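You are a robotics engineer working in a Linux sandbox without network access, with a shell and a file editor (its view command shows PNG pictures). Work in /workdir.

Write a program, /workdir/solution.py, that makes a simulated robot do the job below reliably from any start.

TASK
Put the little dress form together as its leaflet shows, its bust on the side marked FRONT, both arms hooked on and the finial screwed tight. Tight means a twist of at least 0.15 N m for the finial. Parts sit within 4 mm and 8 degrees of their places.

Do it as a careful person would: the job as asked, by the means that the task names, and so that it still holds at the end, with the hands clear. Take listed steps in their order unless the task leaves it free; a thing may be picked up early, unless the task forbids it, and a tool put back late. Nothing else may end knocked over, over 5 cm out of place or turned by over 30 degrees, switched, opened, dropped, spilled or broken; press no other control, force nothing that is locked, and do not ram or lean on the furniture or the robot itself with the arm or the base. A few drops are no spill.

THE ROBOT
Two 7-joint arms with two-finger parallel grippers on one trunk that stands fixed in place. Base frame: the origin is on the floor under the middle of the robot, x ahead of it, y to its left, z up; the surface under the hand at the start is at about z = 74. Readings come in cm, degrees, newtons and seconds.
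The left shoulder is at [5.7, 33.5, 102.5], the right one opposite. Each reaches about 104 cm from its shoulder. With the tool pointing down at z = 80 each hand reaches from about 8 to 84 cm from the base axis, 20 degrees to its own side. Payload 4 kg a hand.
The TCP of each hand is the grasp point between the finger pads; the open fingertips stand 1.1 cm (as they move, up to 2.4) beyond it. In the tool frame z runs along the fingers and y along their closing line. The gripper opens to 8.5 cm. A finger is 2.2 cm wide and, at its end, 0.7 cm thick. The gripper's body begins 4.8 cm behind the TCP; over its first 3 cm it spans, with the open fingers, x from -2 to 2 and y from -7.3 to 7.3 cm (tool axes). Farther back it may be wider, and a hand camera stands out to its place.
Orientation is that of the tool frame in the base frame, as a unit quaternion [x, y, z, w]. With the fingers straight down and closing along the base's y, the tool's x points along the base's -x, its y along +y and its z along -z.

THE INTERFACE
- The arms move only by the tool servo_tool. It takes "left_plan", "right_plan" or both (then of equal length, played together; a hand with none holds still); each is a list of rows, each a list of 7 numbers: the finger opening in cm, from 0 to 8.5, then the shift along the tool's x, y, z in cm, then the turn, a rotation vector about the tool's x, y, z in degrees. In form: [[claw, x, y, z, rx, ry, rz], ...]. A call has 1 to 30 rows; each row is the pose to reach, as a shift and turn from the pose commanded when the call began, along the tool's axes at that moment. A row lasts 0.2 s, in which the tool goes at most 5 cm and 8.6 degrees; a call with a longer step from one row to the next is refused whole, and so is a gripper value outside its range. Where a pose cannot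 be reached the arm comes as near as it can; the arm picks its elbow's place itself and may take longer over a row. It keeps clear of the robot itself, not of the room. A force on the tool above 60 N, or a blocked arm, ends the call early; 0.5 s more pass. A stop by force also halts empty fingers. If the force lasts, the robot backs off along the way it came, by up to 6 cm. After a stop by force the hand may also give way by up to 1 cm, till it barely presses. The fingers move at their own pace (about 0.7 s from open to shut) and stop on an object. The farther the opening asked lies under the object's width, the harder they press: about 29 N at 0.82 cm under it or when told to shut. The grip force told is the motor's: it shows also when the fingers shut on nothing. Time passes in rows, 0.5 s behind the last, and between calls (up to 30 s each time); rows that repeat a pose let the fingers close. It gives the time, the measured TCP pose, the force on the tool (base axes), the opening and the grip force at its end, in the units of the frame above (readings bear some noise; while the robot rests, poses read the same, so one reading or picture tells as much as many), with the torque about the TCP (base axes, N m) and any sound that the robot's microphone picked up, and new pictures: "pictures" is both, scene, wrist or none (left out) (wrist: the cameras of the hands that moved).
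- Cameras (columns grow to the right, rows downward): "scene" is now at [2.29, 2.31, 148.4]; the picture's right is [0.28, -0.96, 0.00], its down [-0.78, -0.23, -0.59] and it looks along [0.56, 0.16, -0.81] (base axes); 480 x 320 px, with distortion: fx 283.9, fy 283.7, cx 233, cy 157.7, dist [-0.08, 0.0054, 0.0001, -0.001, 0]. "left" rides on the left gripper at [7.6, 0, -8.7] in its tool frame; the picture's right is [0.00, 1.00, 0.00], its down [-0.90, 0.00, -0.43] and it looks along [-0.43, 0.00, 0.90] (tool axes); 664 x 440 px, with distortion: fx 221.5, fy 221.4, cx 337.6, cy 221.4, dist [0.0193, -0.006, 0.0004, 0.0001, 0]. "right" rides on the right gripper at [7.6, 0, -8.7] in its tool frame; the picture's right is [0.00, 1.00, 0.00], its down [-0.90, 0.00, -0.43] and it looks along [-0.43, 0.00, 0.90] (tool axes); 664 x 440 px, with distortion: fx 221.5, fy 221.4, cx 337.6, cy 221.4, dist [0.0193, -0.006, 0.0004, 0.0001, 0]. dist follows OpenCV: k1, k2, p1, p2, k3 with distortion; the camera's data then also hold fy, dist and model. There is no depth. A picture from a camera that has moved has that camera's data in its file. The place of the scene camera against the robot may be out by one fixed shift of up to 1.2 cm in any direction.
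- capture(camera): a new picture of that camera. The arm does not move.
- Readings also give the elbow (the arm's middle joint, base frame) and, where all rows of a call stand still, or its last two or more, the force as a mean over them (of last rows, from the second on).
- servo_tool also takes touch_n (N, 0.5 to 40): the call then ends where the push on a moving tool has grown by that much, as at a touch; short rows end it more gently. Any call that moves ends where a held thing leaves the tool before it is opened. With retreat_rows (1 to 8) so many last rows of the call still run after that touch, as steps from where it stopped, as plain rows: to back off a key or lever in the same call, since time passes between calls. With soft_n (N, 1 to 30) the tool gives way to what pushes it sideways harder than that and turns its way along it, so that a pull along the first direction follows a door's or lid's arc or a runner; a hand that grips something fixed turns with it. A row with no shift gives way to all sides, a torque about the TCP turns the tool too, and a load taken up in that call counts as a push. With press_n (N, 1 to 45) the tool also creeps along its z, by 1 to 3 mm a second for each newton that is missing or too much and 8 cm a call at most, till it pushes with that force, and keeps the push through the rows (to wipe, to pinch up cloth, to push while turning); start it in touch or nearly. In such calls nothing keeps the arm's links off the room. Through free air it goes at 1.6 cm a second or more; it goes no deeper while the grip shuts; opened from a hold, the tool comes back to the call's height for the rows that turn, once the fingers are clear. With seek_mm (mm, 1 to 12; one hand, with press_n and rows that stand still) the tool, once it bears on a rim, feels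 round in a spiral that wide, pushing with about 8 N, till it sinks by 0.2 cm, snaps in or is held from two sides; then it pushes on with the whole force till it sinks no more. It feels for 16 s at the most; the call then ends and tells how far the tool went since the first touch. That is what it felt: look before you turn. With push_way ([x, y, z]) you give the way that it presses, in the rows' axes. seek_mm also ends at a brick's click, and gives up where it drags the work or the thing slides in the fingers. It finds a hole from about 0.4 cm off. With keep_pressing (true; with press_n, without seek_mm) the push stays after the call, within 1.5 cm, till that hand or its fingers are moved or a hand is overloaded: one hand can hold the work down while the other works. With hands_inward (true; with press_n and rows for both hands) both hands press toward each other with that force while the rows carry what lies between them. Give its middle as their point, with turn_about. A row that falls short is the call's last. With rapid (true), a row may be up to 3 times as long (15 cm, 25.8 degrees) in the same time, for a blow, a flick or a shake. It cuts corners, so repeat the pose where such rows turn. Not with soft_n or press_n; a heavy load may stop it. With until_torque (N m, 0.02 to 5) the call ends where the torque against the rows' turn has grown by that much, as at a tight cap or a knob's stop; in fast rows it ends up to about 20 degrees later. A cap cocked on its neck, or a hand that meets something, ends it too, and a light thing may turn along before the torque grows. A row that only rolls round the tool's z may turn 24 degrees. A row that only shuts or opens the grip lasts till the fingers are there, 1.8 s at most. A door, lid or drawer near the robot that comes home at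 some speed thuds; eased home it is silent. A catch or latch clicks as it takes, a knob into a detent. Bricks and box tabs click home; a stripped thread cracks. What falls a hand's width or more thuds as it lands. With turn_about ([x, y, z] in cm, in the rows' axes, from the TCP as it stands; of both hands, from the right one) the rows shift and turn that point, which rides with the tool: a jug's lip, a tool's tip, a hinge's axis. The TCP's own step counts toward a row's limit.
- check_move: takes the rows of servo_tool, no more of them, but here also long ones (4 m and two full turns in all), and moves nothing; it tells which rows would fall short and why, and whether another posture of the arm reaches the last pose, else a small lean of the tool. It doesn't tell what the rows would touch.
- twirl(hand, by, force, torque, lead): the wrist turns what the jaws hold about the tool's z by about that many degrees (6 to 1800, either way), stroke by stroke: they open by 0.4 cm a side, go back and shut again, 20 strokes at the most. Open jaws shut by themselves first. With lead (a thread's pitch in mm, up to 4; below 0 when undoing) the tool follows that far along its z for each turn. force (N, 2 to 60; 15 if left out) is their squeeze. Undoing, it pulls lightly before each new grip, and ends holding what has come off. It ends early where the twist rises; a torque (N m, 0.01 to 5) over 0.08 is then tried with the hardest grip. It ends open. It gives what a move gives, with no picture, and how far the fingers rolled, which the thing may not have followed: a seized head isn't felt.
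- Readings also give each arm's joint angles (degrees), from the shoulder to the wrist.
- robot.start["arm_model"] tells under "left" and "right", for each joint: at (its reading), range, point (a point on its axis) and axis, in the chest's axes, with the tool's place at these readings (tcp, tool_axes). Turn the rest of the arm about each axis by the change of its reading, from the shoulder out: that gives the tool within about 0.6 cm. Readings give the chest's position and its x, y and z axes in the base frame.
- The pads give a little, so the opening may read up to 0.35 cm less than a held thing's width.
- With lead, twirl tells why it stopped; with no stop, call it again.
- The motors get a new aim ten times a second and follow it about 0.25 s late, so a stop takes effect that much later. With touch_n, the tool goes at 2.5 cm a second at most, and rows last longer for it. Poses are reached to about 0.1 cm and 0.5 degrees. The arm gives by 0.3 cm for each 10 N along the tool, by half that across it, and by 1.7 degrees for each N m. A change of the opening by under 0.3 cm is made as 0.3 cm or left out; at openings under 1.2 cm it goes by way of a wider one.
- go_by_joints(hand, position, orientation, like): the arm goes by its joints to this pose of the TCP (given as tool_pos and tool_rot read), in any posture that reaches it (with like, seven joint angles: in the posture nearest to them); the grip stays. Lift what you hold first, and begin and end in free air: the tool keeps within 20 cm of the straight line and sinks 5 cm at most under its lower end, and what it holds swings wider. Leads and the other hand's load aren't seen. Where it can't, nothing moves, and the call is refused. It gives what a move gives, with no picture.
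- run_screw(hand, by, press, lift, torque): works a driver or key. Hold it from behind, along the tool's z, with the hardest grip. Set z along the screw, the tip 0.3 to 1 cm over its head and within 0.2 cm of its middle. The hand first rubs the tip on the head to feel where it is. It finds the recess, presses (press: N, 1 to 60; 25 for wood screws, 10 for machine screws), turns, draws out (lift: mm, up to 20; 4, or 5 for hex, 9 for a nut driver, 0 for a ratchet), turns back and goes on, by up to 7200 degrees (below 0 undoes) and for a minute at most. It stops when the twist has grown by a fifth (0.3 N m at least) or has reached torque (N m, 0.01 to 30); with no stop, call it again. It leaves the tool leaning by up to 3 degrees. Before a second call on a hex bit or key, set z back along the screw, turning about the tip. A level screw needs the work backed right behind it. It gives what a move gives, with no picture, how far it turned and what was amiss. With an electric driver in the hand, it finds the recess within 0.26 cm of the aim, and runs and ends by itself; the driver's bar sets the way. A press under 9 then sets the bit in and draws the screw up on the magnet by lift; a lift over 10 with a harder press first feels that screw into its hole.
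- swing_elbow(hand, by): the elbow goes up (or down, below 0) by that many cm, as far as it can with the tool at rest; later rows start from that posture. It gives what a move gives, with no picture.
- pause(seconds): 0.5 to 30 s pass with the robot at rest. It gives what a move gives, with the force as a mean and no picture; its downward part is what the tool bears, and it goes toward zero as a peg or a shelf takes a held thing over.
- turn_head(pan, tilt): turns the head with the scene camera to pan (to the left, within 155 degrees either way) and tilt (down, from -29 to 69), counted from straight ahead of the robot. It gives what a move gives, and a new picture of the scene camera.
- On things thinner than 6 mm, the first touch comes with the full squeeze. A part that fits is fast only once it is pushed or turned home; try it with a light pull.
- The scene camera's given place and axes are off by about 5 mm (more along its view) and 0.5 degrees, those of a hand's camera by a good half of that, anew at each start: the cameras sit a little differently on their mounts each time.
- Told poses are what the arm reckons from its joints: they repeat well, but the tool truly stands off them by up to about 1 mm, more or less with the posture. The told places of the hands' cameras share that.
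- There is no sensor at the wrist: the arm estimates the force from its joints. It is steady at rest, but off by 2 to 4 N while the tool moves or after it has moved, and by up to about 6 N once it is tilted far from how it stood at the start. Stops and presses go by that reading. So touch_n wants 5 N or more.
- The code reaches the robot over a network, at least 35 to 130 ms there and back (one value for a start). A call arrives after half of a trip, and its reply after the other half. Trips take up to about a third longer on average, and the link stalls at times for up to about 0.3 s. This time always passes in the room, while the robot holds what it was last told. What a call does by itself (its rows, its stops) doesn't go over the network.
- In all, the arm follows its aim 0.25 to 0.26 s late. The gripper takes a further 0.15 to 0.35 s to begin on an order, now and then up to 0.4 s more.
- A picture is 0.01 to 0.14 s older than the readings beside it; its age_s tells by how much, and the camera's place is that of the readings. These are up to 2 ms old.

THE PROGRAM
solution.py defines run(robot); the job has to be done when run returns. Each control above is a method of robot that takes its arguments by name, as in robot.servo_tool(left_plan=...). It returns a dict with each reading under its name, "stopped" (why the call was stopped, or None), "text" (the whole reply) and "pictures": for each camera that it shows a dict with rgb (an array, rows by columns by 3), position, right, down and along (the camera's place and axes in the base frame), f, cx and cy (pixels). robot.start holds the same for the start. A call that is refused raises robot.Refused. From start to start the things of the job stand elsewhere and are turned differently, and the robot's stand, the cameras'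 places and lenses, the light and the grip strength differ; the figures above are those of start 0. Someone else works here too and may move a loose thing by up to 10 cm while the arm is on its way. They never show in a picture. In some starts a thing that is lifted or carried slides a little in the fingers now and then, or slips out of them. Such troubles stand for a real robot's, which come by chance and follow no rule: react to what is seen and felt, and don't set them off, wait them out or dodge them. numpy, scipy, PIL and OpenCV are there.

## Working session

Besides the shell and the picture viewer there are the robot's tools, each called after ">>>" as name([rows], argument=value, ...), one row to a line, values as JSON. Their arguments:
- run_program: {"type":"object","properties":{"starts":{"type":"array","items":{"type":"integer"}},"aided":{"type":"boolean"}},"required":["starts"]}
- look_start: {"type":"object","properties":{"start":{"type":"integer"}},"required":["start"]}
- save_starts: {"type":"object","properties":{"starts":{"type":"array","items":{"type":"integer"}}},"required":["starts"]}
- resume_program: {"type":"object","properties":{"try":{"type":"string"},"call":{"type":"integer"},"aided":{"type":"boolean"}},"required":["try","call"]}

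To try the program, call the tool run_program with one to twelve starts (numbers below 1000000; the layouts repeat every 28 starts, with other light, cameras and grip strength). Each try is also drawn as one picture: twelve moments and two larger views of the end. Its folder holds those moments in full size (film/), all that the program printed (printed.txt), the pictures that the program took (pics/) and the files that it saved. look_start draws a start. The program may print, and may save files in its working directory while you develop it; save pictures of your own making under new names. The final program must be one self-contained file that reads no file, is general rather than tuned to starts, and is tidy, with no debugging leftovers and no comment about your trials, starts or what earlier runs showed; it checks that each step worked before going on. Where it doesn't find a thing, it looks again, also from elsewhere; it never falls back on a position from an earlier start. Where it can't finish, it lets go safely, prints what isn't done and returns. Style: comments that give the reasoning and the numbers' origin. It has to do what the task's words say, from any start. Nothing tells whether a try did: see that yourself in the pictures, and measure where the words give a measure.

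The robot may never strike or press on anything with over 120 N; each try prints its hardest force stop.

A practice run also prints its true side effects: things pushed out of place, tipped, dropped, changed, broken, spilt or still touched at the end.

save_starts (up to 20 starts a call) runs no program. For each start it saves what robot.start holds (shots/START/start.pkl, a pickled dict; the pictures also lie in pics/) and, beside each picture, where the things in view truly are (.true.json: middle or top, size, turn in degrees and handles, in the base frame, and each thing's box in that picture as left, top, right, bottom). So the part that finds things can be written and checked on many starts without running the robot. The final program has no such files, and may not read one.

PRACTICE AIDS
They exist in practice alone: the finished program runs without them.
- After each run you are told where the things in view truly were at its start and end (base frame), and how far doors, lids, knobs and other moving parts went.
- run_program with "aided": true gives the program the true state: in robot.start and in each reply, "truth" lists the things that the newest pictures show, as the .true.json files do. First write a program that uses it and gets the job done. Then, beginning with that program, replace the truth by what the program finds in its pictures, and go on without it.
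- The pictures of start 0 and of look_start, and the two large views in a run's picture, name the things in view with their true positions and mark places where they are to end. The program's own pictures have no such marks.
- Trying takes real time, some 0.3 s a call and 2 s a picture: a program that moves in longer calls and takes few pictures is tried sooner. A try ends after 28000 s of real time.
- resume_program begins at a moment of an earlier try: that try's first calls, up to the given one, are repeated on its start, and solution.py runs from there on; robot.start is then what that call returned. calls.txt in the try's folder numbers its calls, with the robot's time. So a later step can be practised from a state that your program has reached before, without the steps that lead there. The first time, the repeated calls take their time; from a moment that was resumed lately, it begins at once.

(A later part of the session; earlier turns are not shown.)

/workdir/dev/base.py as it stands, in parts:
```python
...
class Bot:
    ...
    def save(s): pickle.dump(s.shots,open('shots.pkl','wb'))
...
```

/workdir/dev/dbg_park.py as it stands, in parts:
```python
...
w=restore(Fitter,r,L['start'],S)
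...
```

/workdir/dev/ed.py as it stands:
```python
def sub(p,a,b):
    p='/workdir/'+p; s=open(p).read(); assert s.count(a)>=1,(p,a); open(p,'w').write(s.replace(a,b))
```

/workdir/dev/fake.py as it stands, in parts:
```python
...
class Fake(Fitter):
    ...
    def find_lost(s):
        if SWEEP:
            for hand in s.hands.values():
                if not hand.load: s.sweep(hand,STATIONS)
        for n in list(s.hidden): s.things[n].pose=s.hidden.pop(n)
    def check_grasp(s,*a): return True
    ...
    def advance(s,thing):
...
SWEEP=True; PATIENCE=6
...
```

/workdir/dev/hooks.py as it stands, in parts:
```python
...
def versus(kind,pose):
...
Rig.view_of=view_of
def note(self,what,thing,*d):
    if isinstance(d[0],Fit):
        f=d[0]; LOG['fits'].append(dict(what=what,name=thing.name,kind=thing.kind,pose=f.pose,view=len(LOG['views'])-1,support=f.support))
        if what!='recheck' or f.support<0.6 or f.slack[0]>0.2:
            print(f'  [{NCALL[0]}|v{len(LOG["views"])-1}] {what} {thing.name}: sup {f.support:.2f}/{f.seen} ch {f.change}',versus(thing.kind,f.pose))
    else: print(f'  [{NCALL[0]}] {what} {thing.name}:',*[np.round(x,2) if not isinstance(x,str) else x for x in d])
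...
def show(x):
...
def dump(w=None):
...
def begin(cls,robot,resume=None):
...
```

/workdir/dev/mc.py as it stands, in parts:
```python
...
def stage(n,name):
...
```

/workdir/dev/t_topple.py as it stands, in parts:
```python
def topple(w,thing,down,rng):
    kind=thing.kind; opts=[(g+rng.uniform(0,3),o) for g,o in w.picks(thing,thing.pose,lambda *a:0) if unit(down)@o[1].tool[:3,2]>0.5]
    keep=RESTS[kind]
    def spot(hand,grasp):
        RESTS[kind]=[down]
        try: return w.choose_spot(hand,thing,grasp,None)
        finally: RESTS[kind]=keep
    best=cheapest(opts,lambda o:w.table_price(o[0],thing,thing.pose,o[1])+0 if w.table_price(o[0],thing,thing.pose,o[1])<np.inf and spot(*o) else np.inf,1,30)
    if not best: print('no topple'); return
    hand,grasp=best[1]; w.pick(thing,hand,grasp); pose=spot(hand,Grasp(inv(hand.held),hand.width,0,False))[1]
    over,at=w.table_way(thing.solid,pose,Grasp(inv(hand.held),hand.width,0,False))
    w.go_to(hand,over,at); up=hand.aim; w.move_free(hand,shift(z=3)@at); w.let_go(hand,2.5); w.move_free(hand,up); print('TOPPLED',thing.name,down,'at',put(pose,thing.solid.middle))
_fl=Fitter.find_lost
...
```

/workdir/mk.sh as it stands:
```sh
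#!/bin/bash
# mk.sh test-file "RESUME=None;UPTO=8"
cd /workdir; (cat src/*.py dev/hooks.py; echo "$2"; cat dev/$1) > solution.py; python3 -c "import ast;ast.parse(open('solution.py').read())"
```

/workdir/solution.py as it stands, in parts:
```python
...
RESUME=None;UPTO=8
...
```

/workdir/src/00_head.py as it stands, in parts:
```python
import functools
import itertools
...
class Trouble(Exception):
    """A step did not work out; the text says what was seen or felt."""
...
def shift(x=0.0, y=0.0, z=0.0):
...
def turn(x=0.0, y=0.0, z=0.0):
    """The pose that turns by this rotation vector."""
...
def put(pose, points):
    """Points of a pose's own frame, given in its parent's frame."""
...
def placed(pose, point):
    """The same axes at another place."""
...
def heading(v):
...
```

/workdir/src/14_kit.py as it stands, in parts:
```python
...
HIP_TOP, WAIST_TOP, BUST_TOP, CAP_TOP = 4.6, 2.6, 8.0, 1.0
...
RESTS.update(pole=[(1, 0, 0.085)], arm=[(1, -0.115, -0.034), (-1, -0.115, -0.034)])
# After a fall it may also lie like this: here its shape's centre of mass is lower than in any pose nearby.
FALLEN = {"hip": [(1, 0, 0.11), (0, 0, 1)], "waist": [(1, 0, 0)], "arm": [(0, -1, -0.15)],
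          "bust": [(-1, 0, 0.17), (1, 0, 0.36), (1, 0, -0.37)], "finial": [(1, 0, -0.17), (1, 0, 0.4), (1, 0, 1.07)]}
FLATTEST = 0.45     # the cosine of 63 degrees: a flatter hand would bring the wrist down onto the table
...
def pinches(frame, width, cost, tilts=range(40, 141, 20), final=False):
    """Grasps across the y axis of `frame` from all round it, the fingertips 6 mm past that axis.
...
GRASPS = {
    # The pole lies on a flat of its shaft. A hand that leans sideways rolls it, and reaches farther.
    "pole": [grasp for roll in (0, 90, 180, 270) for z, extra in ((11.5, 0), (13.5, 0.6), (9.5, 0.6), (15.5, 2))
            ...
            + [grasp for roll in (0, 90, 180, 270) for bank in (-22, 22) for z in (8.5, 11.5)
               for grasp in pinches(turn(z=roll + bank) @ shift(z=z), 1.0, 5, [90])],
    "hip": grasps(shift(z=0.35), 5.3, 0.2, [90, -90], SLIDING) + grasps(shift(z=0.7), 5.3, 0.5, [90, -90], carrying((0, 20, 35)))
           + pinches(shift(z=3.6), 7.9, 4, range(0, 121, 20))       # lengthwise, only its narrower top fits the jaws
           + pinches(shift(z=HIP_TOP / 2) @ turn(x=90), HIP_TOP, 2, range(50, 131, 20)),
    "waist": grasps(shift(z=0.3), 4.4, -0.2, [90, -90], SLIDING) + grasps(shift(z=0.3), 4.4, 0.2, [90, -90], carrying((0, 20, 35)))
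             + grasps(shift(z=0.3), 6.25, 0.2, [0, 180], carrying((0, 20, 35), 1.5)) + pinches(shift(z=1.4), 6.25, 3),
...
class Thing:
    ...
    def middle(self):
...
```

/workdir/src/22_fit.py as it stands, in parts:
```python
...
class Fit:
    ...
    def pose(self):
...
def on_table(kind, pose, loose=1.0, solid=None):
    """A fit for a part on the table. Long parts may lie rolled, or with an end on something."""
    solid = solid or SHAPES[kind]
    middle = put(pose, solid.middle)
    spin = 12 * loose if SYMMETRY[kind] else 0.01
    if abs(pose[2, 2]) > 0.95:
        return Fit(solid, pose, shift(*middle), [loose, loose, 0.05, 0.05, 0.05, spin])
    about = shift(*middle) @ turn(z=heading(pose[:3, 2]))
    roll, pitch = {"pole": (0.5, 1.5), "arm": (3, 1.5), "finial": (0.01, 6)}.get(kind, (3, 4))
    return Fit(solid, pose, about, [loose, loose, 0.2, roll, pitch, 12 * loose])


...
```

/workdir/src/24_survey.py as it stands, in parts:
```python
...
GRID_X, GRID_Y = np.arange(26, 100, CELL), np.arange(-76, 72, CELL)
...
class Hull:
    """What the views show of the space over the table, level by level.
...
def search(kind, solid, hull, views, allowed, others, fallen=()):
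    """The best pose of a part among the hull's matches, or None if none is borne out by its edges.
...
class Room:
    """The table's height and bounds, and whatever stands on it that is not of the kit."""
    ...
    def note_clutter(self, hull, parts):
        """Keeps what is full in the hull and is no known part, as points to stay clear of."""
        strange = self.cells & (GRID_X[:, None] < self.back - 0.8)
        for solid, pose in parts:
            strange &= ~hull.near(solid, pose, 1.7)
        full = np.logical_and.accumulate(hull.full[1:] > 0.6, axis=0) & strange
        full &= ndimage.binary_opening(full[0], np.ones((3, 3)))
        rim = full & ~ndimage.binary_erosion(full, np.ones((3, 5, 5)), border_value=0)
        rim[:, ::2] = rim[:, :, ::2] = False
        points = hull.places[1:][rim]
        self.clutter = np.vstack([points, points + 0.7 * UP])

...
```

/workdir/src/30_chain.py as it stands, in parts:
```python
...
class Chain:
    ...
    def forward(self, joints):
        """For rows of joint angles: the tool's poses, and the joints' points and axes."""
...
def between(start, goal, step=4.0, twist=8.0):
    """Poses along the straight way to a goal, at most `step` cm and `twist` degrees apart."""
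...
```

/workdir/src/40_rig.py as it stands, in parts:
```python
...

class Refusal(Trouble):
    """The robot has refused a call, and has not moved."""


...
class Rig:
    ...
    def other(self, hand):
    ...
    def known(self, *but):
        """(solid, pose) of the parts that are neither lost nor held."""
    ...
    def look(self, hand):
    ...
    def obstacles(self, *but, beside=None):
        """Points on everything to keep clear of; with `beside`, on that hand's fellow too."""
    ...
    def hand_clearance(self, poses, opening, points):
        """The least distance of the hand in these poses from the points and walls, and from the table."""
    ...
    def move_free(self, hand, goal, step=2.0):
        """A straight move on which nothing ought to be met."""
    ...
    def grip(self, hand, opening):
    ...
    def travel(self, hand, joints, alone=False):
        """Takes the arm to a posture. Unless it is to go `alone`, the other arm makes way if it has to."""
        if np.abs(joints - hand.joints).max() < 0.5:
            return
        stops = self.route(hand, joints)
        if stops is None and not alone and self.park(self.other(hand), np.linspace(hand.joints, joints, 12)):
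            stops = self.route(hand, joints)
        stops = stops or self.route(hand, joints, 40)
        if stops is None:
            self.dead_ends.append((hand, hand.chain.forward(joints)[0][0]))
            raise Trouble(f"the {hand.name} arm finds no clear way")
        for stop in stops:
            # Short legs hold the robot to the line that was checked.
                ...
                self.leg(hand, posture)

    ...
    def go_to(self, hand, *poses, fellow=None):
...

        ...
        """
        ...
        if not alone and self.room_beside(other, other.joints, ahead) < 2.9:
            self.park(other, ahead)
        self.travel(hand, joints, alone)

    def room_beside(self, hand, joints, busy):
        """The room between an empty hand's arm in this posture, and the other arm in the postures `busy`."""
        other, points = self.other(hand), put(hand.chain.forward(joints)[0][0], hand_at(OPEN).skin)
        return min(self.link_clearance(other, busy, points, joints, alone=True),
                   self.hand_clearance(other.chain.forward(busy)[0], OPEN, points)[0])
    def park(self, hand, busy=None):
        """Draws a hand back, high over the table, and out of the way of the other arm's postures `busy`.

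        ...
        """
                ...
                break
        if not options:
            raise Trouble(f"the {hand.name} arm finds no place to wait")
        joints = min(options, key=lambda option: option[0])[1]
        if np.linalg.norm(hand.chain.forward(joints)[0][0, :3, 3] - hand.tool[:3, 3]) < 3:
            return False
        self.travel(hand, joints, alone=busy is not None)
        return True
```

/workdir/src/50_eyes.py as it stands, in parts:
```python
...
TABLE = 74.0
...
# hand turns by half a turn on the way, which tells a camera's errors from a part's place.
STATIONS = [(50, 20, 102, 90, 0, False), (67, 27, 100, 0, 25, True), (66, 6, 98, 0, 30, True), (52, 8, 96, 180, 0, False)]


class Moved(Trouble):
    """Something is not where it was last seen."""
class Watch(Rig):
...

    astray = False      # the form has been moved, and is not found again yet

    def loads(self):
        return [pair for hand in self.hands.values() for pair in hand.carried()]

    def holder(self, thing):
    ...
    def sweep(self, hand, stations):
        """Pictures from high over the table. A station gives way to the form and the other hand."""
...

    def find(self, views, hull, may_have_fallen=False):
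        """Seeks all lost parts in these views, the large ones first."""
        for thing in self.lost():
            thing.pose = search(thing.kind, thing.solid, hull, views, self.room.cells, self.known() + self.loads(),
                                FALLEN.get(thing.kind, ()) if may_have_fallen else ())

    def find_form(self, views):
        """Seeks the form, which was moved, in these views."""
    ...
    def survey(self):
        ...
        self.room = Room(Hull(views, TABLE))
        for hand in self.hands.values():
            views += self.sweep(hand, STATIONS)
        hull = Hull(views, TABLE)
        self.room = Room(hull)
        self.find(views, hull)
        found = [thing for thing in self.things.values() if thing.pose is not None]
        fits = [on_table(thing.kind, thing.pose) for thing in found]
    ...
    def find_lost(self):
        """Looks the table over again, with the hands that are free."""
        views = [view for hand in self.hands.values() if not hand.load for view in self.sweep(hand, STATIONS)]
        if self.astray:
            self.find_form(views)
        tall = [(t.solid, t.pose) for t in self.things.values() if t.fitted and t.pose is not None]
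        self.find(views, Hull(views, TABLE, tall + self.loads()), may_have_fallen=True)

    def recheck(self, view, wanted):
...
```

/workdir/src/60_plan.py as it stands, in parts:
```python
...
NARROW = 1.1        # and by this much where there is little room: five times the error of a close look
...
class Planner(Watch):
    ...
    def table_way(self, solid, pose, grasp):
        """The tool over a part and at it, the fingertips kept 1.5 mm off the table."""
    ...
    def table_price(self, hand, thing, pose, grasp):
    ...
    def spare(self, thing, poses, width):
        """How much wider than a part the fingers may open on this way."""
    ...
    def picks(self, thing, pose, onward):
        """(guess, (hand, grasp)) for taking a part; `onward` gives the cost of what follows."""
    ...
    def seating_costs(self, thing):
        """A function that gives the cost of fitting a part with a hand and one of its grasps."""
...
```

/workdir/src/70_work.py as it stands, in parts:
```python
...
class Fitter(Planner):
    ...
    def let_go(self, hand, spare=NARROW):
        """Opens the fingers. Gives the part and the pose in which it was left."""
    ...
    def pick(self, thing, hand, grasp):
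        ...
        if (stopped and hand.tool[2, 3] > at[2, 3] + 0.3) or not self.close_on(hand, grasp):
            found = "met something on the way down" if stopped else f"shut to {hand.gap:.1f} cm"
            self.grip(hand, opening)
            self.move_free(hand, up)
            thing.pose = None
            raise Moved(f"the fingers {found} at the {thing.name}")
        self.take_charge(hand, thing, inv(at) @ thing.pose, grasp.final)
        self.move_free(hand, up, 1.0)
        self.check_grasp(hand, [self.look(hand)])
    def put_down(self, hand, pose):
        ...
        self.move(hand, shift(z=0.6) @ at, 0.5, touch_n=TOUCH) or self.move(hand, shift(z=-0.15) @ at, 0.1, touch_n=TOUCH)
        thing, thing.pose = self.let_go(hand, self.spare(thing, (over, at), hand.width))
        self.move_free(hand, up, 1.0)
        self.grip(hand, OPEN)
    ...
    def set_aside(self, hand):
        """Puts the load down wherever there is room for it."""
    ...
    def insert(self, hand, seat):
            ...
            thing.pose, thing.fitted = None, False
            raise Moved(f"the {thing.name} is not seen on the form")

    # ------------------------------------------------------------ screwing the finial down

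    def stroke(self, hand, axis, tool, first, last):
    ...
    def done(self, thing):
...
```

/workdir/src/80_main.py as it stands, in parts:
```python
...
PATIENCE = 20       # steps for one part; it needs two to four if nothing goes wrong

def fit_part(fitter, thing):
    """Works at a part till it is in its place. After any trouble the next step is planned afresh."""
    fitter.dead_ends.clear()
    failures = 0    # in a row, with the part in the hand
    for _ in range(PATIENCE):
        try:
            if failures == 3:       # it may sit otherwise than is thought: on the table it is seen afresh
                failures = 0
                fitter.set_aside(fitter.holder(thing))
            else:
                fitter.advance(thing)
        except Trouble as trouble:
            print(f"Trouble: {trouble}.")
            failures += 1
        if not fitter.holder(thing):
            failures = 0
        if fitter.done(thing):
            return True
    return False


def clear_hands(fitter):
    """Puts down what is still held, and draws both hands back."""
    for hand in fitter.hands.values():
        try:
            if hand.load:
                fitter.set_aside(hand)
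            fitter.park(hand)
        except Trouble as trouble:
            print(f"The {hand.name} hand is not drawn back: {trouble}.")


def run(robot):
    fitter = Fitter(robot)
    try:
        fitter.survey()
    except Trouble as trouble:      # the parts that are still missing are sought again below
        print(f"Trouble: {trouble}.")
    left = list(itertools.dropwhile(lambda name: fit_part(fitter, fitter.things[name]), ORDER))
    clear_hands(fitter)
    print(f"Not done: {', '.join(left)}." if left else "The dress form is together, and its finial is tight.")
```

```bash
cd /workdir; python3 - <<'E'
exec(open('dev/ed.py').read())
sub('src/14_kit.py','''# After a fall it may also lie like this: here its shape's centre of mass is lower than in any pose nearby.
FALLEN = {"hip": [(1, 0, 0.11), (0, 0, 1)], "waist": [(1, 0, 0)], "arm": [(0, -1, -0.15)],
          "bust": [(-1, 0, 0.17), (1, 0, 0.36), (1, 0, -0.37)], "finial": [(1, 0, -0.17), (1, 0, 0.4), (1, 0, 1.07)]}''',
'''# After a fall it may also lie on another face of its hull. The pole can even balance on an edge of its shaft.
FALLEN = {"hip": [(1, 0, 0.11), (0, 1, 0.05), (0, 0, 1)], "waist": [(1, 0, 0)], "pole": [(1, 1, 0.1)],
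          "bust": [(-1, 0, 0.17), (1, 0, 0.36), (1, 0, -0.37)], "arm": [(0, -1, -0.15)],
          "finial": [(1, 0, -0.17), (1, 0, 0.4), (1, 0, 1.07)]}''')
sub('src/14_kit.py','''    # The pole lies on a flat of its shaft. A hand that leans sideways rolls it, and reaches farther.''','''    # A hand that leans sideways by 22 degrees reaches farther, and takes the pole's shaft however it is rolled.''')
sub('src/14_kit.py','pinches(turn(z=roll + bank) @ shift(z=z), 1.0, 5, [90])','pinches(turn(z=roll + bank) @ shift(z=z), 1.2, 5, [90])')
sub('src/14_kit.py','''           + pinches(shift(z=HIP_TOP / 2) @ turn(x=90), HIP_TOP, 2, range(50, 131, 20)),''','''           + pinches(shift(z=HIP_TOP / 2) @ turn(x=90), HIP_TOP, 2, range(50, 131, 20))
           + [grasp for y in (-1.2, 1.2) for grasp in pinches(shift(0, y, 1.8) @ turn(z=90), 5.3, 4, (50, 130, 145))],''')
sub('src/22_fit.py','[loose, loose, 0.2, roll, pitch, 12 * loose]','[loose, loose, 0.2 * loose, roll, pitch, 12 * loose]')

# survey and looking again
sub('src/50_eyes.py','''    astray = False      # the form has been moved, and is not found again yet
''','''    astray = False      # the form has been moved, and is not found again yet
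    rounds = 0          # how often the table has been looked over
''')
sub('src/50_eyes.py','''    def find(self, views, hull, may_have_fallen=False):
        """Seeks all lost parts in these views, the large ones first."""
        for thing in self.lost():
            thing.pose = search(thing.kind, thing.solid, hull, views, self.room.cells, self.known() + self.loads(),
                                FALLEN.get(thing.kind, ()) if may_have_fallen else ())
''','''    def look_over(self):
        """Pictures of the whole table by the hands that are free, from other places than the last time."""
        offset = SHIFTS[self.rounds % len(SHIFTS)]
        self.rounds += 1
        stations = [(*np.add(station[:3], offset), *station[3:]) for station in STATIONS]
        return [view for hand in self.hands.values() if not hand.load for view in self.sweep(hand, stations)]

    def look_round(self, thing):
        """Pictures of a part from close by and from all sides."""
        x, y, z = thing.middle
        hand = self.hands["left" if y > 0 else "right"]
        hand = self.other(hand) if hand.load else hand
        stations = [(x, y * hand.chain.side, 2 * z - TABLE + 6, head, tilt, False)
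                    for head, tilt in ((-75, 25), (0, 25), (75, 15), (180, 0))]
        return self.sweep(hand, stations)

    def find(self, views, hull, may_have_fallen=False):
        """Seeks all lost parts in these views, the large ones first."""
        for thing in self.lost():
            thing.pose = search(thing.kind, thing.solid, hull, views, self.room.cells, self.known() + self.loads(),
                                FALLEN.get(thing.kind, ()) if may_have_fallen or thing.kind == "pole" else ())
''')
sub('src/50_eyes.py','''        for hand in self.hands.values():
            views += self.sweep(hand, STATIONS)
        hull = Hull(views, TABLE)
        self.room = Room(hull)
        self.find(views, hull)
''','''        while self.lost() and self.rounds < len(SHIFTS):
            views += self.look_over()
            hull = Hull(views, TABLE)
            self.room = Room(hull)
            self.find(views, hull, may_have_fallen=self.rounds > 1)
''')
sub('src/50_eyes.py','''        """Looks the table over again, with the hands that are free."""
        views = [view for hand in self.hands.values() if not hand.load for view in self.sweep(hand, STATIONS)]
        if self.astray:
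            self.find_form(views)
        tall = [(t.solid, t.pose) for t in self.things.values() if t.fitted and t.pose is not None]
        self.find(views, Hull(views, TABLE, tall + self.loads()), may_have_fallen=True)
''','''        """Looks the table over again. Which way up a part lies is settled by a second, closer look."""
        lost, views = self.lost(), self.look_over()
        if self.astray:
            self.find_form(views)
        screens = [(t.solid, t.pose) for t in self.things.values() if t.fitted and t.pose is not None] + self.loads()
        self.find(views, Hull(views, TABLE, screens), may_have_fallen=True)
        for thing in lost:
            if thing.pose is not None and thing.kind in ("hip", "bust", "finial"):
                views += self.look_round(thing)
                thing.pose = None
                self.find(views, Hull(views, TABLE, screens), may_have_fallen=True)
''')
sub('src/50_eyes.py','''(52, 8, 96, 180, 0, False)]
''','''(52, 8, 96, 180, 0, False)]
SHIFTS = [(0, 0, 0), (3, -5, 2), (-9, 16, 3), (6, 12, 0)]       # of those places, from one round to the next
''')
sub('src/24_survey.py','''        full = np.logical_and.accumulate(hull.full[1:] > 0.6, axis=0) & strange
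''','''        self.cells &= ~ndimage.binary_opening((hull.full[0] > 0.6) & strange, np.ones((5, 5)))
        full = np.logical_and.accumulate(hull.full[1:] > 0.6, axis=0) & strange
''')
sub('src/24_survey.py','''"""Keeps what is full in the hull and is no known part, as points to stay clear of."""''','''"""Keeps what is full in the hull and is no known part, as points to stay clear of.

        No part is sought there later on, so that none of those things is taken for one.
        """''')

# picking and putting down
sub('src/70_work.py','''            found = "met something on the way down" if stopped else f"shut to {hand.gap:.1f} cm"
            self.grip(hand, opening)
            self.move_free(hand, up)
            thing.pose = None
''','''            found = "met something on the way down" if stopped else f"shut to {hand.gap:.1f} cm"
            on_edge = thing.kind == "pole" and abs(hand.gap - np.sqrt(2)) < 0.2      # its shaft's diagonal
            thing.pose = thing.pose @ turn(z=45) if on_edge else None
            self.dead_ends.append((hand, over))
            self.grip(hand, opening)
            self.move_free(hand, up)
''')
sub('src/70_work.py','''        thing, thing.pose = self.let_go(hand, self.spare(thing, (over, at), hand.width))
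''','''        _, left = self.let_go(hand, self.spare(thing, (over, at), hand.width))
        thing.pose = placed(pose, (*left[:2, 3], pose[2, 3]))
''')
sub('src/70_work.py','''            raise Moved(f"the {thing.name} is not seen on the form")

''','''            raise Moved(f"the {thing.name} is not seen on the form")
        self.park(watcher)      # it came last, so it leaves first: else the arms may shut each other in

''')
sub('src/40_rig.py','''        self.travel(hand, joints, alone=busy is not None)
        return True
''','''        self.travel(hand, joints, alone=busy is not None)
        return True

    def untangle(self):
        """Draws both arms back, first the one that can get out. Tells whether both did."""
        inside = list(self.hands.values())
        for hand in inside * 2:
            if hand in inside:
                try:
                    self.park(hand, self.other(hand).joints[None])
                    inside.remove(hand)
                except Blocked:
                    pass
        return not inside
''')
sub('src/40_rig.py','''class Refusal(Trouble):''','''class Blocked(Trouble):
    """No way is found for an arm, from where the arms now stand."""


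class Refusal(Trouble):''')
sub('src/40_rig.py','raise Trouble(f"the {hand.name} arm finds no clear way")','raise Blocked(f"the {hand.name} arm finds no clear way")')
sub('src/40_rig.py','raise Trouble(f"the {hand.name} arm finds no place to wait")','raise Blocked(f"the {hand.name} arm finds no place to wait")')
E
grep -n "dead_ends" src/*.py; cat dev/mc2.py dev/mc.py
```

```text
src/40_rig.py:61:        self.dead_ends = []     # (hand, pose) to which no way was found; they are not planned again
src/40_rig.py:247:            self.dead_ends.append((hand, hand.chain.forward(joints)[0][0]))
src/40_rig.py:275:        if any(tried is hand and np.less(gap(pose, poses[0]), (2.5, 12)).all() for tried, pose in self.dead_ends):
src/40_rig.py:291:            self.dead_ends.append((hand, poses[0]))
src/70_work.py:46:            self.dead_ends.append((hand, over))
src/80_main.py:8:    fitter.dead_ends.clear()
# fallen parts, whole recovery in the fake robot: python3 dev/mc2.py "seeds" name down
import sys; A2=sys.argv[1:]; sys.argv=sys.argv[:1]
exec(open('dev/mc.py').read())
PATIENCE=10; SWEEP=False
for name,down in eval(A2[1]):
    bad=0; N=0; T=time.process_time(); puts=[]
    for n in eval(A2[0]):
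        w=stage(n,name); thing=w.things[name]; rng=np.random.default_rng(n); thing.pose=displace(w,name,rng,down); N+=1; p=thing.pose
        out=io.StringIO(); w.tight=True
        with contextlib.redirect_stdout(out): ok=fit_part(w,thing)
        s=out.getvalue(); open(f'/tmp/mc2_{name}{down[0]}_{n}.txt','w').write(s); puts.append(s.count('put_down'))
        if not ok:
            bad+=1; print('  ',name,n,put(p,thing.solid.middle).round(1),'z head',round(heading(p[:3,2])),'foot',w.things['foot'].middle[:2].round(1),*dict.fromkeys(l for l in s.splitlines() if l.startswith('Trouble')),flush=True)
    print(name,down,bad,'of',N,'puts',puts,f'{time.process_time()-T:.0f}s',flush=True)
# how often is there no way to take a displaced part: python3 dev/mc.py "seeds" "names" [rest index]
import sys; ARGS=sys.argv[1:]; sys.argv=sys.argv[:1]
exec(open('dev/fake.py').read())
def stage(n,name):
    with contextlib.redirect_stdout(io.StringIO()): w=Fake(n,0)
    for k in ORDER[:ORDER.index(name)]:
        t=w.things[k]; s=w.seats(t)[0]; t.pose=s.host.pose@s.offset; t.fitted=True
    return w
def displace(w,name,rng,down=None):
    thing=w.things[name]; m=thing.middle; keep=thing.pose
    for _ in range(500):
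        p=keep if down is None else shift(m[0],m[1],74)@resting(thing.kind,down)
        p=shift(*put(turn(z=rng.uniform(0,360)),(rng.uniform(2,10),0,0)))@shift(*m)@turn(z=rng.uniform(-180,180)*(0.3 if thing.kind=='pole' else 1))@shift(*-m)@p
        sk=put(p,thing.solid.skin)
        if cKDTree(w.obstacles(thing)).query(sk)[0].min()>1 and w.room.distance(sk)[1].min()>1 and sk[:,0].min()>30: return p
if __name__=='__main__' and ARGS:
  for name in ARGS[1].split(','):
    bad=0; N=0; T=time.process_time()
    for n in eval(ARGS[0]):
        w=stage(n,name); thing=w.things[name]; keep=thing.pose; rng=np.random.default_rng(n)
        for k in range(3):
            thing.pose=keep; thing.pose=displace(w,name,rng,eval(ARGS[2]) if len(ARGS)>2 else None); N+=1
            try: w.choose_pick(thing)
            except Trouble:
                bad+=1; near=cKDTree(w.obstacles(thing)).query(put(thing.pose,thing.solid.skin))[0].min()
                print('  ',name,n,k,thing.middle.round(1),'yaw',round(heading(thing.pose[:3,0 if thing.pose[2,2]>.9 else 2])),'foot',w.things['foot'].middle[:2].round(1),f'near {near:.1f} back {w.room.distance(put(thing.pose,thing.solid.skin))[1].min():.1f}',flush=True)
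    print(name,bad,'of',N,f'{time.process_time()-T:.0f}s',flush=True)
```

```bash
cd /workdir; python3 - <<'E'
exec(open('dev/ed.py').read())
sub('src/40_rig.py','''            self.dead_ends.append((hand, hand.chain.forward(joints)[0][0]))
''','')
sub('src/40_rig.py','''            self.dead_ends.append((hand, poses[0]))
            raise Trouble(f"the {hand.name} arm has no posture for its next move")
        alone, ahead''','''            self.dead_ends.append((hand, poses[0]))
            raise Blocked(f"the {hand.name} arm has no posture for its next move")
        alone, ahead''')
sub('src/40_rig.py','''            self.park(other, ahead)
        self.travel(hand, joints, alone)
''','''            self.park(other, ahead)
        try:
            self.travel(hand, joints, alone)
        except Blocked:
            self.dead_ends.append((hand, poses[0]))
            raise
''')
sub('src/40_rig.py','''        joints = min(options, key=lambda option: option[0])[1]
        if np.linalg.norm(hand.chain.forward(joints)[0][0, :3, 3] - hand.tool[:3, 3]) < 3:
            return False
        self.travel(hand, joints, alone=busy is not None)
        return True
''','''        for _, joints in sorted(options, key=lambda option: option[0])[:3]:
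            if np.linalg.norm(hand.chain.forward(joints)[0][0, :3, 3] - hand.tool[:3, 3]) < 3:
                return False
            with contextlib.suppress(Blocked):
                self.travel(hand, joints, alone=busy is not None)
                return True
        raise Blocked(f"the {hand.name} arm finds no way to a place to wait")
''')
sub('src/40_rig.py','''        if not options:
            raise Blocked(f"the {hand.name} arm finds no place to wait")
''','')
sub('src/40_rig.py','''        """Draws both arms back, first the one that can get out. Tells whether both did."""
        inside = list(self.hands.values())
        for hand in inside * 2:
            if hand in inside:
                try:
                    self.park(hand, self.other(hand).joints[None])
                    inside.remove(hand)
                except Blocked:
                    pass
        return not inside
''','''        """Draws both arms back, first the one that can get out."""
        left, right = self.hands.values()
        try:
            self.park(left, right.joints[None])
        except Blocked:
            self.park(right, left.joints[None])
        self.park(left)
        self.park(right)
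''')
sub('src/00_head.py','import functools','import contextlib\nimport functools')
s=open('src/80_main.py').read()
a=s.index('def fit_part'); b=s.index('def run(')
s=s[:a]+'''def fit_part(fitter, thing):
    """Works at a part till it is in its place. After any trouble the next step is planned afresh."""
    failures, blocked = 0, False    # the failures count in a row, with the part in the hand
    for step in range(PATIENCE):
        if step % 5 == 0:           # by now things stand otherwise, so what failed may work
            fitter.dead_ends.clear()
        try:
            if blocked:
                blocked = False
                fitter.untangle()
            if failures == 3:       # it may sit otherwise than is thought: on the table it is seen afresh
                failures = 0
                fitter.set_aside(fitter.holder(thing))
            else:
                fitter.advance(thing)
        except Trouble as trouble:
            print(f"Trouble: {trouble}.")
            failures, blocked = failures + 1, isinstance(trouble, Blocked)
        if not fitter.holder(thing):
            failures = 0
        if fitter.done(thing):
            return True
    return False


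def clear_hands(fitter):
    """Puts down what is still held, and draws both hands back."""
    for _ in range(3):
        fitter.dead_ends.clear()
        try:
            for hand in fitter.hands.values():
                if hand.load:
                    fitter.untangle()
                    fitter.set_aside(hand)
            fitter.untangle()
            return
        except Trouble as trouble:
            print(f"Trouble in clearing the hands: {trouble}.")


'''+s[b:]
open('src/80_main.py','w').write(s)
E
cat >> dev/dbg_park.py <<'E'
w.untangle()
for h in w.hands.values(): print(h.name,show(h.tool))
E
python3 dev/dbg_park.py 026_start14 635 | tail -7; python3 dev/dbg_park.py 026_start21 300 | tail -7;  python3 dev/research.py pole 026_start17:30 026_start21:30 026_start11:31
```

```text
 [ 23.76  -5.95 129.4 ]
 [ 23.39   4.62  99.79]]
[635 t=0 cpu=1] park left [[  57.7   50.4  -10.6  112.7 
[638 t=8 cpu=2] park left
[638 t=8 cpu=2] park right
left <[ 38.  33. 105.] head -28 tilt 0 cam up>
right <[ 38. -33. 105.] head 28 tilt 0 cam down>
 [ 53.02  -1.02 129.63]]
[300 t=0 cpu=1] park left [[ 23.8  40.  -21.6  62.2  42.
[300 t=0 cpu=12] park right [[  65.7   72.4    4.6   42.  
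[303 t=6 cpu=13] park left
[307 t=17 cpu=13] park right
left <[ 38.  33. 105.] head -28 tilt 0 cam down>
right <[ 38. -33. 105.] head 28 tilt 0 cam up>
026_start17:30 10 views 61s -> [68.33 11.85 75.25] tilt 94.5 yaw -168.7 | err [ 0.03  0.05 -0.15] true yaw 12.0 tilt 94 ('axis -164', array([0.71, 0.7 , 0.08]))
     0.73/423 tilt 95 axis -164 down [0.71 0.7  0.08] at [68.33 11.85 75.25]
     0.52/424 tilt 95 axis -164 down [1.   0.   0.09] at [68.29 11.84 75.23]
     0.43/438 tilt 94 axis -164 down [0.71 0.71 0.07] at [67.83 13.62 75.31]
     0.25/436 tilt 95 axis -164 down [ 1.   -0.    0.09] at [67.67 13.97 75.29]
026_start21:30 10 views 57s -> [65.19 26.46 75.34] tilt 94.8 yaw -21.6 | err [-0.01 -0.04  0.04] true yaw -112.0 tilt 95 ('axis 68', array([1.  , 0.  , 0.08]))
     0.73/369 tilt 95 axis 68 down [1.   0.   0.08] at [65.19 26.46 75.34]
     0.58/370 tilt 95 axis 68 down [0.7  0.7  0.09] at [65.23 26.55 75.35]
     0.44/371 tilt 94 axis 66 down [0.71 0.7  0.07] at [65.29 26.73 75.37]
     0.26/371 tilt 95 axis 73 down [1.   0.   0.09] at [64.96 25.82 75.32]
     0.19/370 tilt 94 axis 76 down [0.71 0.71 0.07] at [64.8  25.35 75.39]
026_start11:31 10 views 59s -> [74.99  2.83 75.55] tilt 92.2 yaw 44.2 | err [-0.01  0.03 -0.15] true yaw -44.0 tilt 91 ('axis -224', array([ 1.  , -0.  ,  0.04]))
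     0.81/417 tilt 92 axis -224 down [ 1.   -0.    0.04] at [74.99  2.83 75.55]
     0.60/413 tilt 92 axis -224 down [0.71 0.71 0.03] at [75.1   2.75 75.55]
     0.20/389 tilt 94 axis -44 down [1.   0.   0.07] at [85.35 13.53 75.2 ]
     0.19/394 tilt 93 axis -46 down [0.71 0.71 0.06] at [85.66 13.25 75.29]
```

```bash
cd /workdir; sed -i 's/            for hand in s.hands.values():\n                if not hand.load: s.sweep(hand,STATIONS)//' dev/fake.py; python3 - <<'E'
exec(open('dev/ed.py').read())
sub('dev/fake.py','''            for hand in s.hands.values():
                if not hand.load: s.sweep(hand,STATIONS)
        for n in list(s.hidden): s.things[n].pose=s.hidden.pop(n)''','''            print(' views',len(s.look_over()))
        for n in list(s.hidden):
            s.things[n].pose=s.hidden.pop(n)
            if SWEEP and n in ("hip", "bust", "finial"): print(' close views',n,len(s.look_round(s.things[n])))''')
E
(python3 dev/mc2.py "range(8)" "[('hip',(0,0,1)),('finial',(1,0,1.07)),('finial',(1,0,0.4)),('finial',(1,0,-0.17)),('pole',(1,1,0.1))]" > /tmp/a.txt 2>&1 &) ; timeout 570 python3 dev/fake.py "range(0,28,3)" 0.3; cat /tmp/a.txt; grep -h "views" /tmp/fake_{0,3,6,9,12}.txt | tr '\n' ';'
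```

```text
0 ok  cpu 56 t 1140 put 1 ho 2 Trouble: (moved pole to [51.96  5.94 75.3 ]). Trouble: (moved finial to [ 77.72 -28.98  75.45]).
3 ok  cpu 44 t 1179 put 0 ho 2 Trouble: (moved pole to [54.32 31.3  75.3 ]). Trouble: (moved waist to [43.39 19.08 75.3 ]). Trouble: (moved cap to [ 67.93 -13.57  74.5 ]). Trouble: (moved finial to [ 77.61 -15.56  75.45]).
6 ok  cpu 37 t 829 put 0 ho 2
9 ok  cpu 42 t 1200 put 2 ho 2 Trouble: (moved pole to [66.49 16.17 75.3 ]). Trouble: (moved arm 1 to [44.92 -8.75 74.76]). Trouble: (moved arm 2 to [ 54.1  -30.16  74.76]).
12 ok  cpu 39 t 1114 put 1 ho 2 Trouble: (moved hip to [78.62 18.11 76.3 ]). Trouble: (moved bust to [43.32 -2.3  78.  ]).
15 LEFT ['hip'] cpu 7 t 86 put 0 ho 0 Trouble: no way is found to take the hip.
18 ok  cpu 46 t 1318 put 1 ho 2 Trouble: (moved hip to [76.35 -3.41 76.3 ]). Trouble: (moved waist to [43.22 16.25 75.3 ]). Trouble: (moved bust to [ 73.29 -15.64  78.  ]). Trouble: (moved arm 1 to [ 47.53 -10.3   74.76]).
21 ok  cpu 41 t 1197 put 0 ho 2 Trouble: (moved waist to [46.07 -8.64 75.3 ]). Trouble: (moved bust to [ 74.22 -46.59  78.  ]). Trouble: (moved cap to [80.78 12.32 74.5 ]).
24 ok  cpu 43 t 913 put 0 ho 2 Trouble: (moved cap to [56.35 12.18 74.5 ]).
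27 ok  cpu 77 t 1401 put 2 ho 2 Trouble: (moved hip to [50.52 -4.32 76.3 ]). Trouble: (moved waist to [63.22 12.26 75.3 ]). Trouble: (moved arm 1 to [ 68.64 -29.16  74.76]). Trouble: (moved finial to [ 70.64 -46.4   75.45]).
   hip 3 [77.4 12.8 76.3] z head 108 foot [63.5  5. ] Trouble: no way is found to take the hip.
   hip 4 [82.2  6.1 76.3] z head 134 foot [68.5 -5. ] Trouble: no way is found to take the hip.
hip (0, 0, 1) 2 of 8 puts [1, 1, 1, 0, 0, 1, 1, 1] 77s
   finial 3 [ 75.2 -12.6  75.4] z head 108 foot [63.5  5. ] Trouble: no way is found to take the finial.
   finial 5 [ 68.3 -27.8  75.4] z head 6 foot [63.5  0. ] Trouble: no way is found to take the finial.
finial (1, 0, 1.07) 2 of 8 puts [2, 2, 2, 0, 2, 0, 2, 2] 170s
 views 8; views 8; close views finial 4; views 8; views 8; views 8; views 8; close views finial 4; views 8; views 8; views 7; views 8; close views hip 4; views 8; close views bust 4;
```

```bash
cd /workdir; cat /tmp/a.txt | tail -12; cat > /tmp/d.py <<'E'
import sys; sys.argv=sys.argv[:1]
exec(open('dev/mc.py').read())
def why(w,thing):
    seating=w.seating_costs(thing)
    P=sorted(w.picks(thing,thing.pose,lambda *a:0),key=lambda p:p[0]); print(len(P),thing.middle,heading(thing.pose[:3,0]))
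    for g,(h,gr) in P:
        poses=w.table_way(thing.solid,thing.pose,gr); line=between(*poses,1.5)
        print(f'{g:.1f}',h.name,show(gr),show(poses[1]),'self %.2f'%w.hand_clearance(line,gr.width+NARROW,put(thing.pose,thing.solid.skin))[0],np.round(w.hand_clearance(line,gr.width+NARROW,w.obstacles(thing)),2),w.table_price(h,thing,thing.pose,gr))
w=stage(15,'hip'); why(w,w.things['hip']); print({n:t.middle.round(1) for n,t in w.things.items()})
E
python3 /tmp/d.py; grep "^hip\|pick hip" runs/026_start15/printed.txt; grep -A3 "pick hip" runs/026_start15/printed.txt | cut -c1-150 | head
```

```text
   hip 3 [77.4 12.8 76.3] z head 108 foot [63.5  5. ] Trouble: no way is found to take the hip.
   hip 4 [82.2  6.1 76.3] z head 134 foot [68.5 -5. ] Trouble: no way is found to take the hip.
hip (0, 0, 1) 2 of 8 puts [1, 1, 1, 0, 0, 1, 1, 1] 77s
   finial 3 [ 75.2 -12.6  75.4] z head 108 foot [63.5  5. ] Trouble: no way is found to take the finial.
   finial 5 [ 68.3 -27.8  75.4] z head 6 foot [63.5  0. ] Trouble: no way is found to take the finial.
finial (1, 0, 1.07) 2 of 8 puts [2, 2, 2, 0, 2, 0, 2, 2] 170s
26 [ 76.4 -18.4  76.3] 58.00000000000001
0.0 left G(w5.3 c0.0 True) <[ 75.7 -18.   76.6] head -32 tilt 44 cam down> self 0.06 [-2.76  0.63] inf
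0.0 right G(w5.3 c0.0 True) <[ 75.7 -18.   76.6] head -32 tilt 44 cam down> self 0.06 [-2.76  0.63] inf
0.7 right G(w5.3 c0.7 False) <[ 76.3 -18.3  77. ] head -32 tilt 20 cam down> self -0.29 [-0.29  0.99] inf
0.7 right G(w5.3 c0.7 False) <[ 76.3 -18.3  77. ] head -32 tilt 20 cam up> self -0.29 [-0.29  0.99] inf
1.0 left G(w5.3 c1.0 True) <[ 75.5 -17.8  76.5] head -32 tilt 52 cam down> self 0.27 [-3.7   0.62] inf
1.0 right G(w5.3 c1.0 True) <[ 75.5 -17.8  76.5] head -32 tilt 52 cam down> self 0.27 [-3.7   0.62] inf
1.2 right G(w5.3 c1.2 False) <[ 75.8 -18.   77. ] head -32 tilt 35 cam down> self 0.18 [-1.15  0.99] inf
1.2 right G(w5.3 c1.2 False) <[ 75.8 -18.   77. ] head -32 tilt 35 cam up> self 0.18 [-1.15  0.99] inf
1.5 left G(w5.3 c1.2 False) <[ 75.8 -18.   77. ] head -32 tilt 35 cam up> self 0.18 [-1.15  0.99] inf
1.5 left G(w5.3 c1.2 False) <[ 75.8 -18.   77. ] head -32 tilt 35 cam down> self 0.18 [-1.15  0.99] inf
1.7 right G(w5.3 c0.0 False) <[ 76.4 -18.4  76.7] head 148 tilt 0 cam down> self -0.43 [-0.43  0.95] inf
1.7 right G(w5.3 c0.0 False) <[ 76.4 -18.4  76.7] head -32 tilt 0 cam down> self -0.43 [-0.43  0.95] inf
4.0 left G(w5.3 c4.0 False) <[ 76.5 -18.5  76.7] head -32 tilt 50 cam down> self -0.42 [-3.02  0.85] inf
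4.0 left G(w5.3 c4.0 False) <[ 76.5 -18.5  76.7] head -32 tilt 50 cam up> self -0.42 [-3.02  0.85] inf
4.0 left G(w5.3 c4.0 False) <[ 74.5 -17.2  76.7] head -32 tilt 50 cam down> self 0.57 [-3.69  0.85] inf
4.0 left G(w5.3 c4.0 False) <[ 74.5 -17.2  76.7] head -32 tilt 50 cam up> self 0.57 [-3.69  0.85] inf
4.0 right G(w7.9 c4.0 False) <[ 76.3 -18.6  78.2] head 58 tilt 20 cam down> self -0.49 [-0.49  2.97] inf
4.0 right G(w7.9 c4.0 False) <[ 76.3 -18.6  78.2] head 58 tilt 20 cam up> self -0.49 [-0.49  2.97] inf
4.0 right G(w7.9 c4.0 False) <[ 76.2 -18.8  78.1] head 58 tilt 40 cam down> self -0.31 [-0.31  2.74] inf
4.0 right G(w7.9 c4.0 False) <[ 76.2 -18.8  78.1] head 58 tilt 40 cam up> self -0.31 [-0.31  2.74] inf
4.0 right G(w7.9 c4.0 False) <[ 76.1 -18.9  77.9] head 58 tilt 60 cam down> self -0.56 [-0.56  0.32] inf
4.0 right G(w7.9 c4.0 False) <[ 76.1 -18.9  77.9] head 58 tilt 60 cam up> self -0.56 [-0.56  2.62] inf
4.0 right G(w5.3 c4.0 False) <[ 76.5 -18.5  76.7] head -32 tilt 50 cam down> self -0.42 [-3.02  0.85] inf
4.0 right G(w5.3 c4.0 False) <[ 76.5 -18.5  76.7] head -32 tilt 50 cam up> self -0.42 [-3.02  0.85] inf
4.0 right G(w5.3 c4.0 False) <[ 74.5 -17.2  76.7] head -32 tilt 50 cam down> self 0.57 [-3.69  0.85] inf
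4.0 right G(w5.3 c4.0 False) <[ 74.5 -17.2  76.7] head -32 tilt 50 cam up> self 0.57 [-3.69  0.85] inf
{'foot': array([ 63.5, -10. ,  75.3]), 'bust': array([70.2,  2.5, 78. ]), 'hip': array([ 76.4, -18.4,  76.3]), 'waist': array([ 48.3, -13. ,  75.3]), 'pole': array([ 63.5, -10. ,  86.4]), 'arm 1': array([ 49.7, -21.7,  74.8]), 'arm 2': array([ 62.9, -32.2,  74.8]), 'finial': array([ 71.4, -31.3,  75.4]), 'cap': array([57.6,  8.8, 74.5])}
hip [ 76.45 -18.44  76.32] tilt 0.0 yaw 57.5 | err [ 0.05 -0.04  0.02] true yaw 148.0 tilt 0
[64 t=148 cpu=109] pick hip right G(w7.9 c4.0 False)
[119 t=249 cpu=143] pick hip right G(w7.9 c4.0 False)
[139 t=314 cpu=145] pick hip left G(w5.3 c0.0 True)
[64 t=148 cpu=109] pick hip right G(w7.9 c4.0 False)
[65 t=150 cpu=109] go_to right <[ 76.2 -18.8  83.1] head 57 tilt 40 cam up>
  [72|v18] recheck hip: sup 0.84/132 ch [-0.05 -0.1   0.01  0.   -0.    0.56] [ 76.4  -18.54  76.33] tilt 0.0 yaw 58.1 | err [-0.   -0.14  0.03] true 
  [72|v18] recheck arm 2: sup 0.00/0 ch [0. 0. 0. 0. 0. 0.] [ 62.9  -32.26  74.77] tilt 88.3 yaw -129.9 | err [-0.   -0.06  0.07] true yaw -116.0 tilt
--
[119 t=249 cpu=143] pick hip right G(w7.9 c4.0 False)
[120 t=277 cpu=143] go_to right <[42.6  7.9 83.6] head -32 tilt 36 cam down>
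  [125|v28] recheck hip: sup 0.80/156 ch [-0.03 -0.01  0.04  1.57 -0.92 -1.15] [44.11  7.03 76.7 ] tilt 94.9 yaw -60.1 | err [ 0.01 -0.07  0.1 ] true 
  [131|v29] in hand hip: sup 0.77/151 ch [-0.04  0.01 -0.01 -0.5  -1.81  0.06] [44.06  7.08 83.24] tilt 96.6 yaw -54.7 | err [ 0.06 -0.02  0.04] true 
--
```

```bash
cd /workdir; python3 - <<'E'
exec(open('dev/lib.py').read())
b=np.load('dev/back_15.npy'); L=pickle.load(open('runs/026_start15/log.pkl','rb')); R=L['states'][min(L['states'])]['room']
i=(GRID_Y>-34)&(GRID_Y<0); print(GRID_Y[i][::4]); print(b[i][::4]); print(R['back'][i][::4])
for n in range(28): print(n,np.load(f'dev/back_{n}.npy')[(GRID_Y>-34)&(GRID_Y<45)].min().round(1),end='; ')
E
cat /tmp/a.txt | tail -8
```

```text
[-34.  -32.4 -30.8 -29.2 -27.6 -26.  -24.4 -22.8 -21.2 -19.6 -18.  -16.4 -14.8 -13.2 -11.6 -10.   -8.4  -6.8  -5.2  -3.6  -2.   -0.4]
[88.  82.8 82.8 82.8 82.8 82.8 82.8 78.  78.  78.  78.  78.  78.  78.  78.  78.  78.  78.  78.  78.  82.4 82.4]
[89.6 82.8 82.8 82.8 82.8 82.8 82.8 82.8 82.8 82.8 82.8 82.8 82.8 82.8 82.8 82.8 82.8 82.8 82.8 82.8 82.8 82.8]
0 82.8; 1 80.8; 2 86.0; 3 82.0; 4 87.2; 5 82.4; 6 82.8; 7 79.6; 8 78.0; 9 86.0; 10 78.0; 11 87.6; 12 82.8; 13 87.2; 14 82.8; 15 78.0; 16 78.0; 17 82.4; 18 82.0; 19 78.0; 20 83.2; 21 87.6; 22 80.0; 23 84.0; 24 81.2; 25 83.2; 26 82.4; 27 84.4;    hip 3 [77.4 12.8 76.3] z head 108 foot [63.5  5. ] Trouble: no way is found to take the hip.
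   hip 4 [82.2  6.1 76.3] z head 134 foot [68.5 -5. ] Trouble: no way is found to take the hip.
hip (0, 0, 1) 2 of 8 puts [1, 1, 1, 0, 0, 1, 1, 1] 77s
   finial 3 [ 75.2 -12.6  75.4] z head 108 foot [63.5  5. ] Trouble: no way is found to take the finial.
   finial 5 [ 68.3 -27.8  75.4] z head 6 foot [63.5  0. ] Trouble: no way is found to take the finial.
finial (1, 0, 1.07) 2 of 8 puts [2, 2, 2, 0, 2, 0, 2, 2] 170s
finial (1, 0, 0.4) 0 of 8 puts [2, 2, 1, 2, 1, 2, 2, 1] 202s
```

```bash
cd /workdir; python3 - <<'E'
exec(open('dev/lib.py').read())
L=pickle.load(open('runs/026_start15/log.pkl','rb')); np.save('dev/back_15.npy',L['states'][min(L['states'])]['room']['back'])
s=open('dev/t_topple.py').read()
s=s[:s.index('def run(')].replace("w.move_free(hand,shift(z=3)@at); w.let_go(hand,2.5)","w.move_free(hand,shift(z=rng.uniform(0.5,3))@at); w.let_go(hand,2.5)")
s+='''
class Ready(Exception): pass
def run(robot):
    w=None
    try:
        w=begin(Fitter,robot,RESUME); rng=np.random.default_rng(int(1000*w.things['cap'].middle[0]))
        fit_part(w,w.things['pole']); thing=w.things['finial']; ins=w.insert
        def insert(hand,seat):
            if hand.load is thing: raise Ready
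            ins(hand,seat)
        w.insert=insert
        for k in range(2):
            try:
                topple(w,thing,(1,0,-0.17),rng)
                if thing.pose is None and not fit_part(w,thing): print('LEFT finial'); break
            except Trouble as t: print('Trouble while toppling',t)
            except Ready:
                w.set_aside(w.holder(thing)); print('FOUND READY',versus('finial',thing.pose))
        print('END t',w.time,'cpu',time.process_time()-T0)
    except Exception: traceback.print_exc(file=__import__('sys').stdout)
    finally: dump(w)
'''
open('dev/t_topple2.py','w').write(s)
E
sed -i 's/^def note(self,what,thing,\*d):/QUIET=[False]\ndef note(self,what,thing,*d):/' dev/hooks.py; ./mk.sh t_topple2.py "RESUME=None;UPTO=8"
```

```text
(no output)
```

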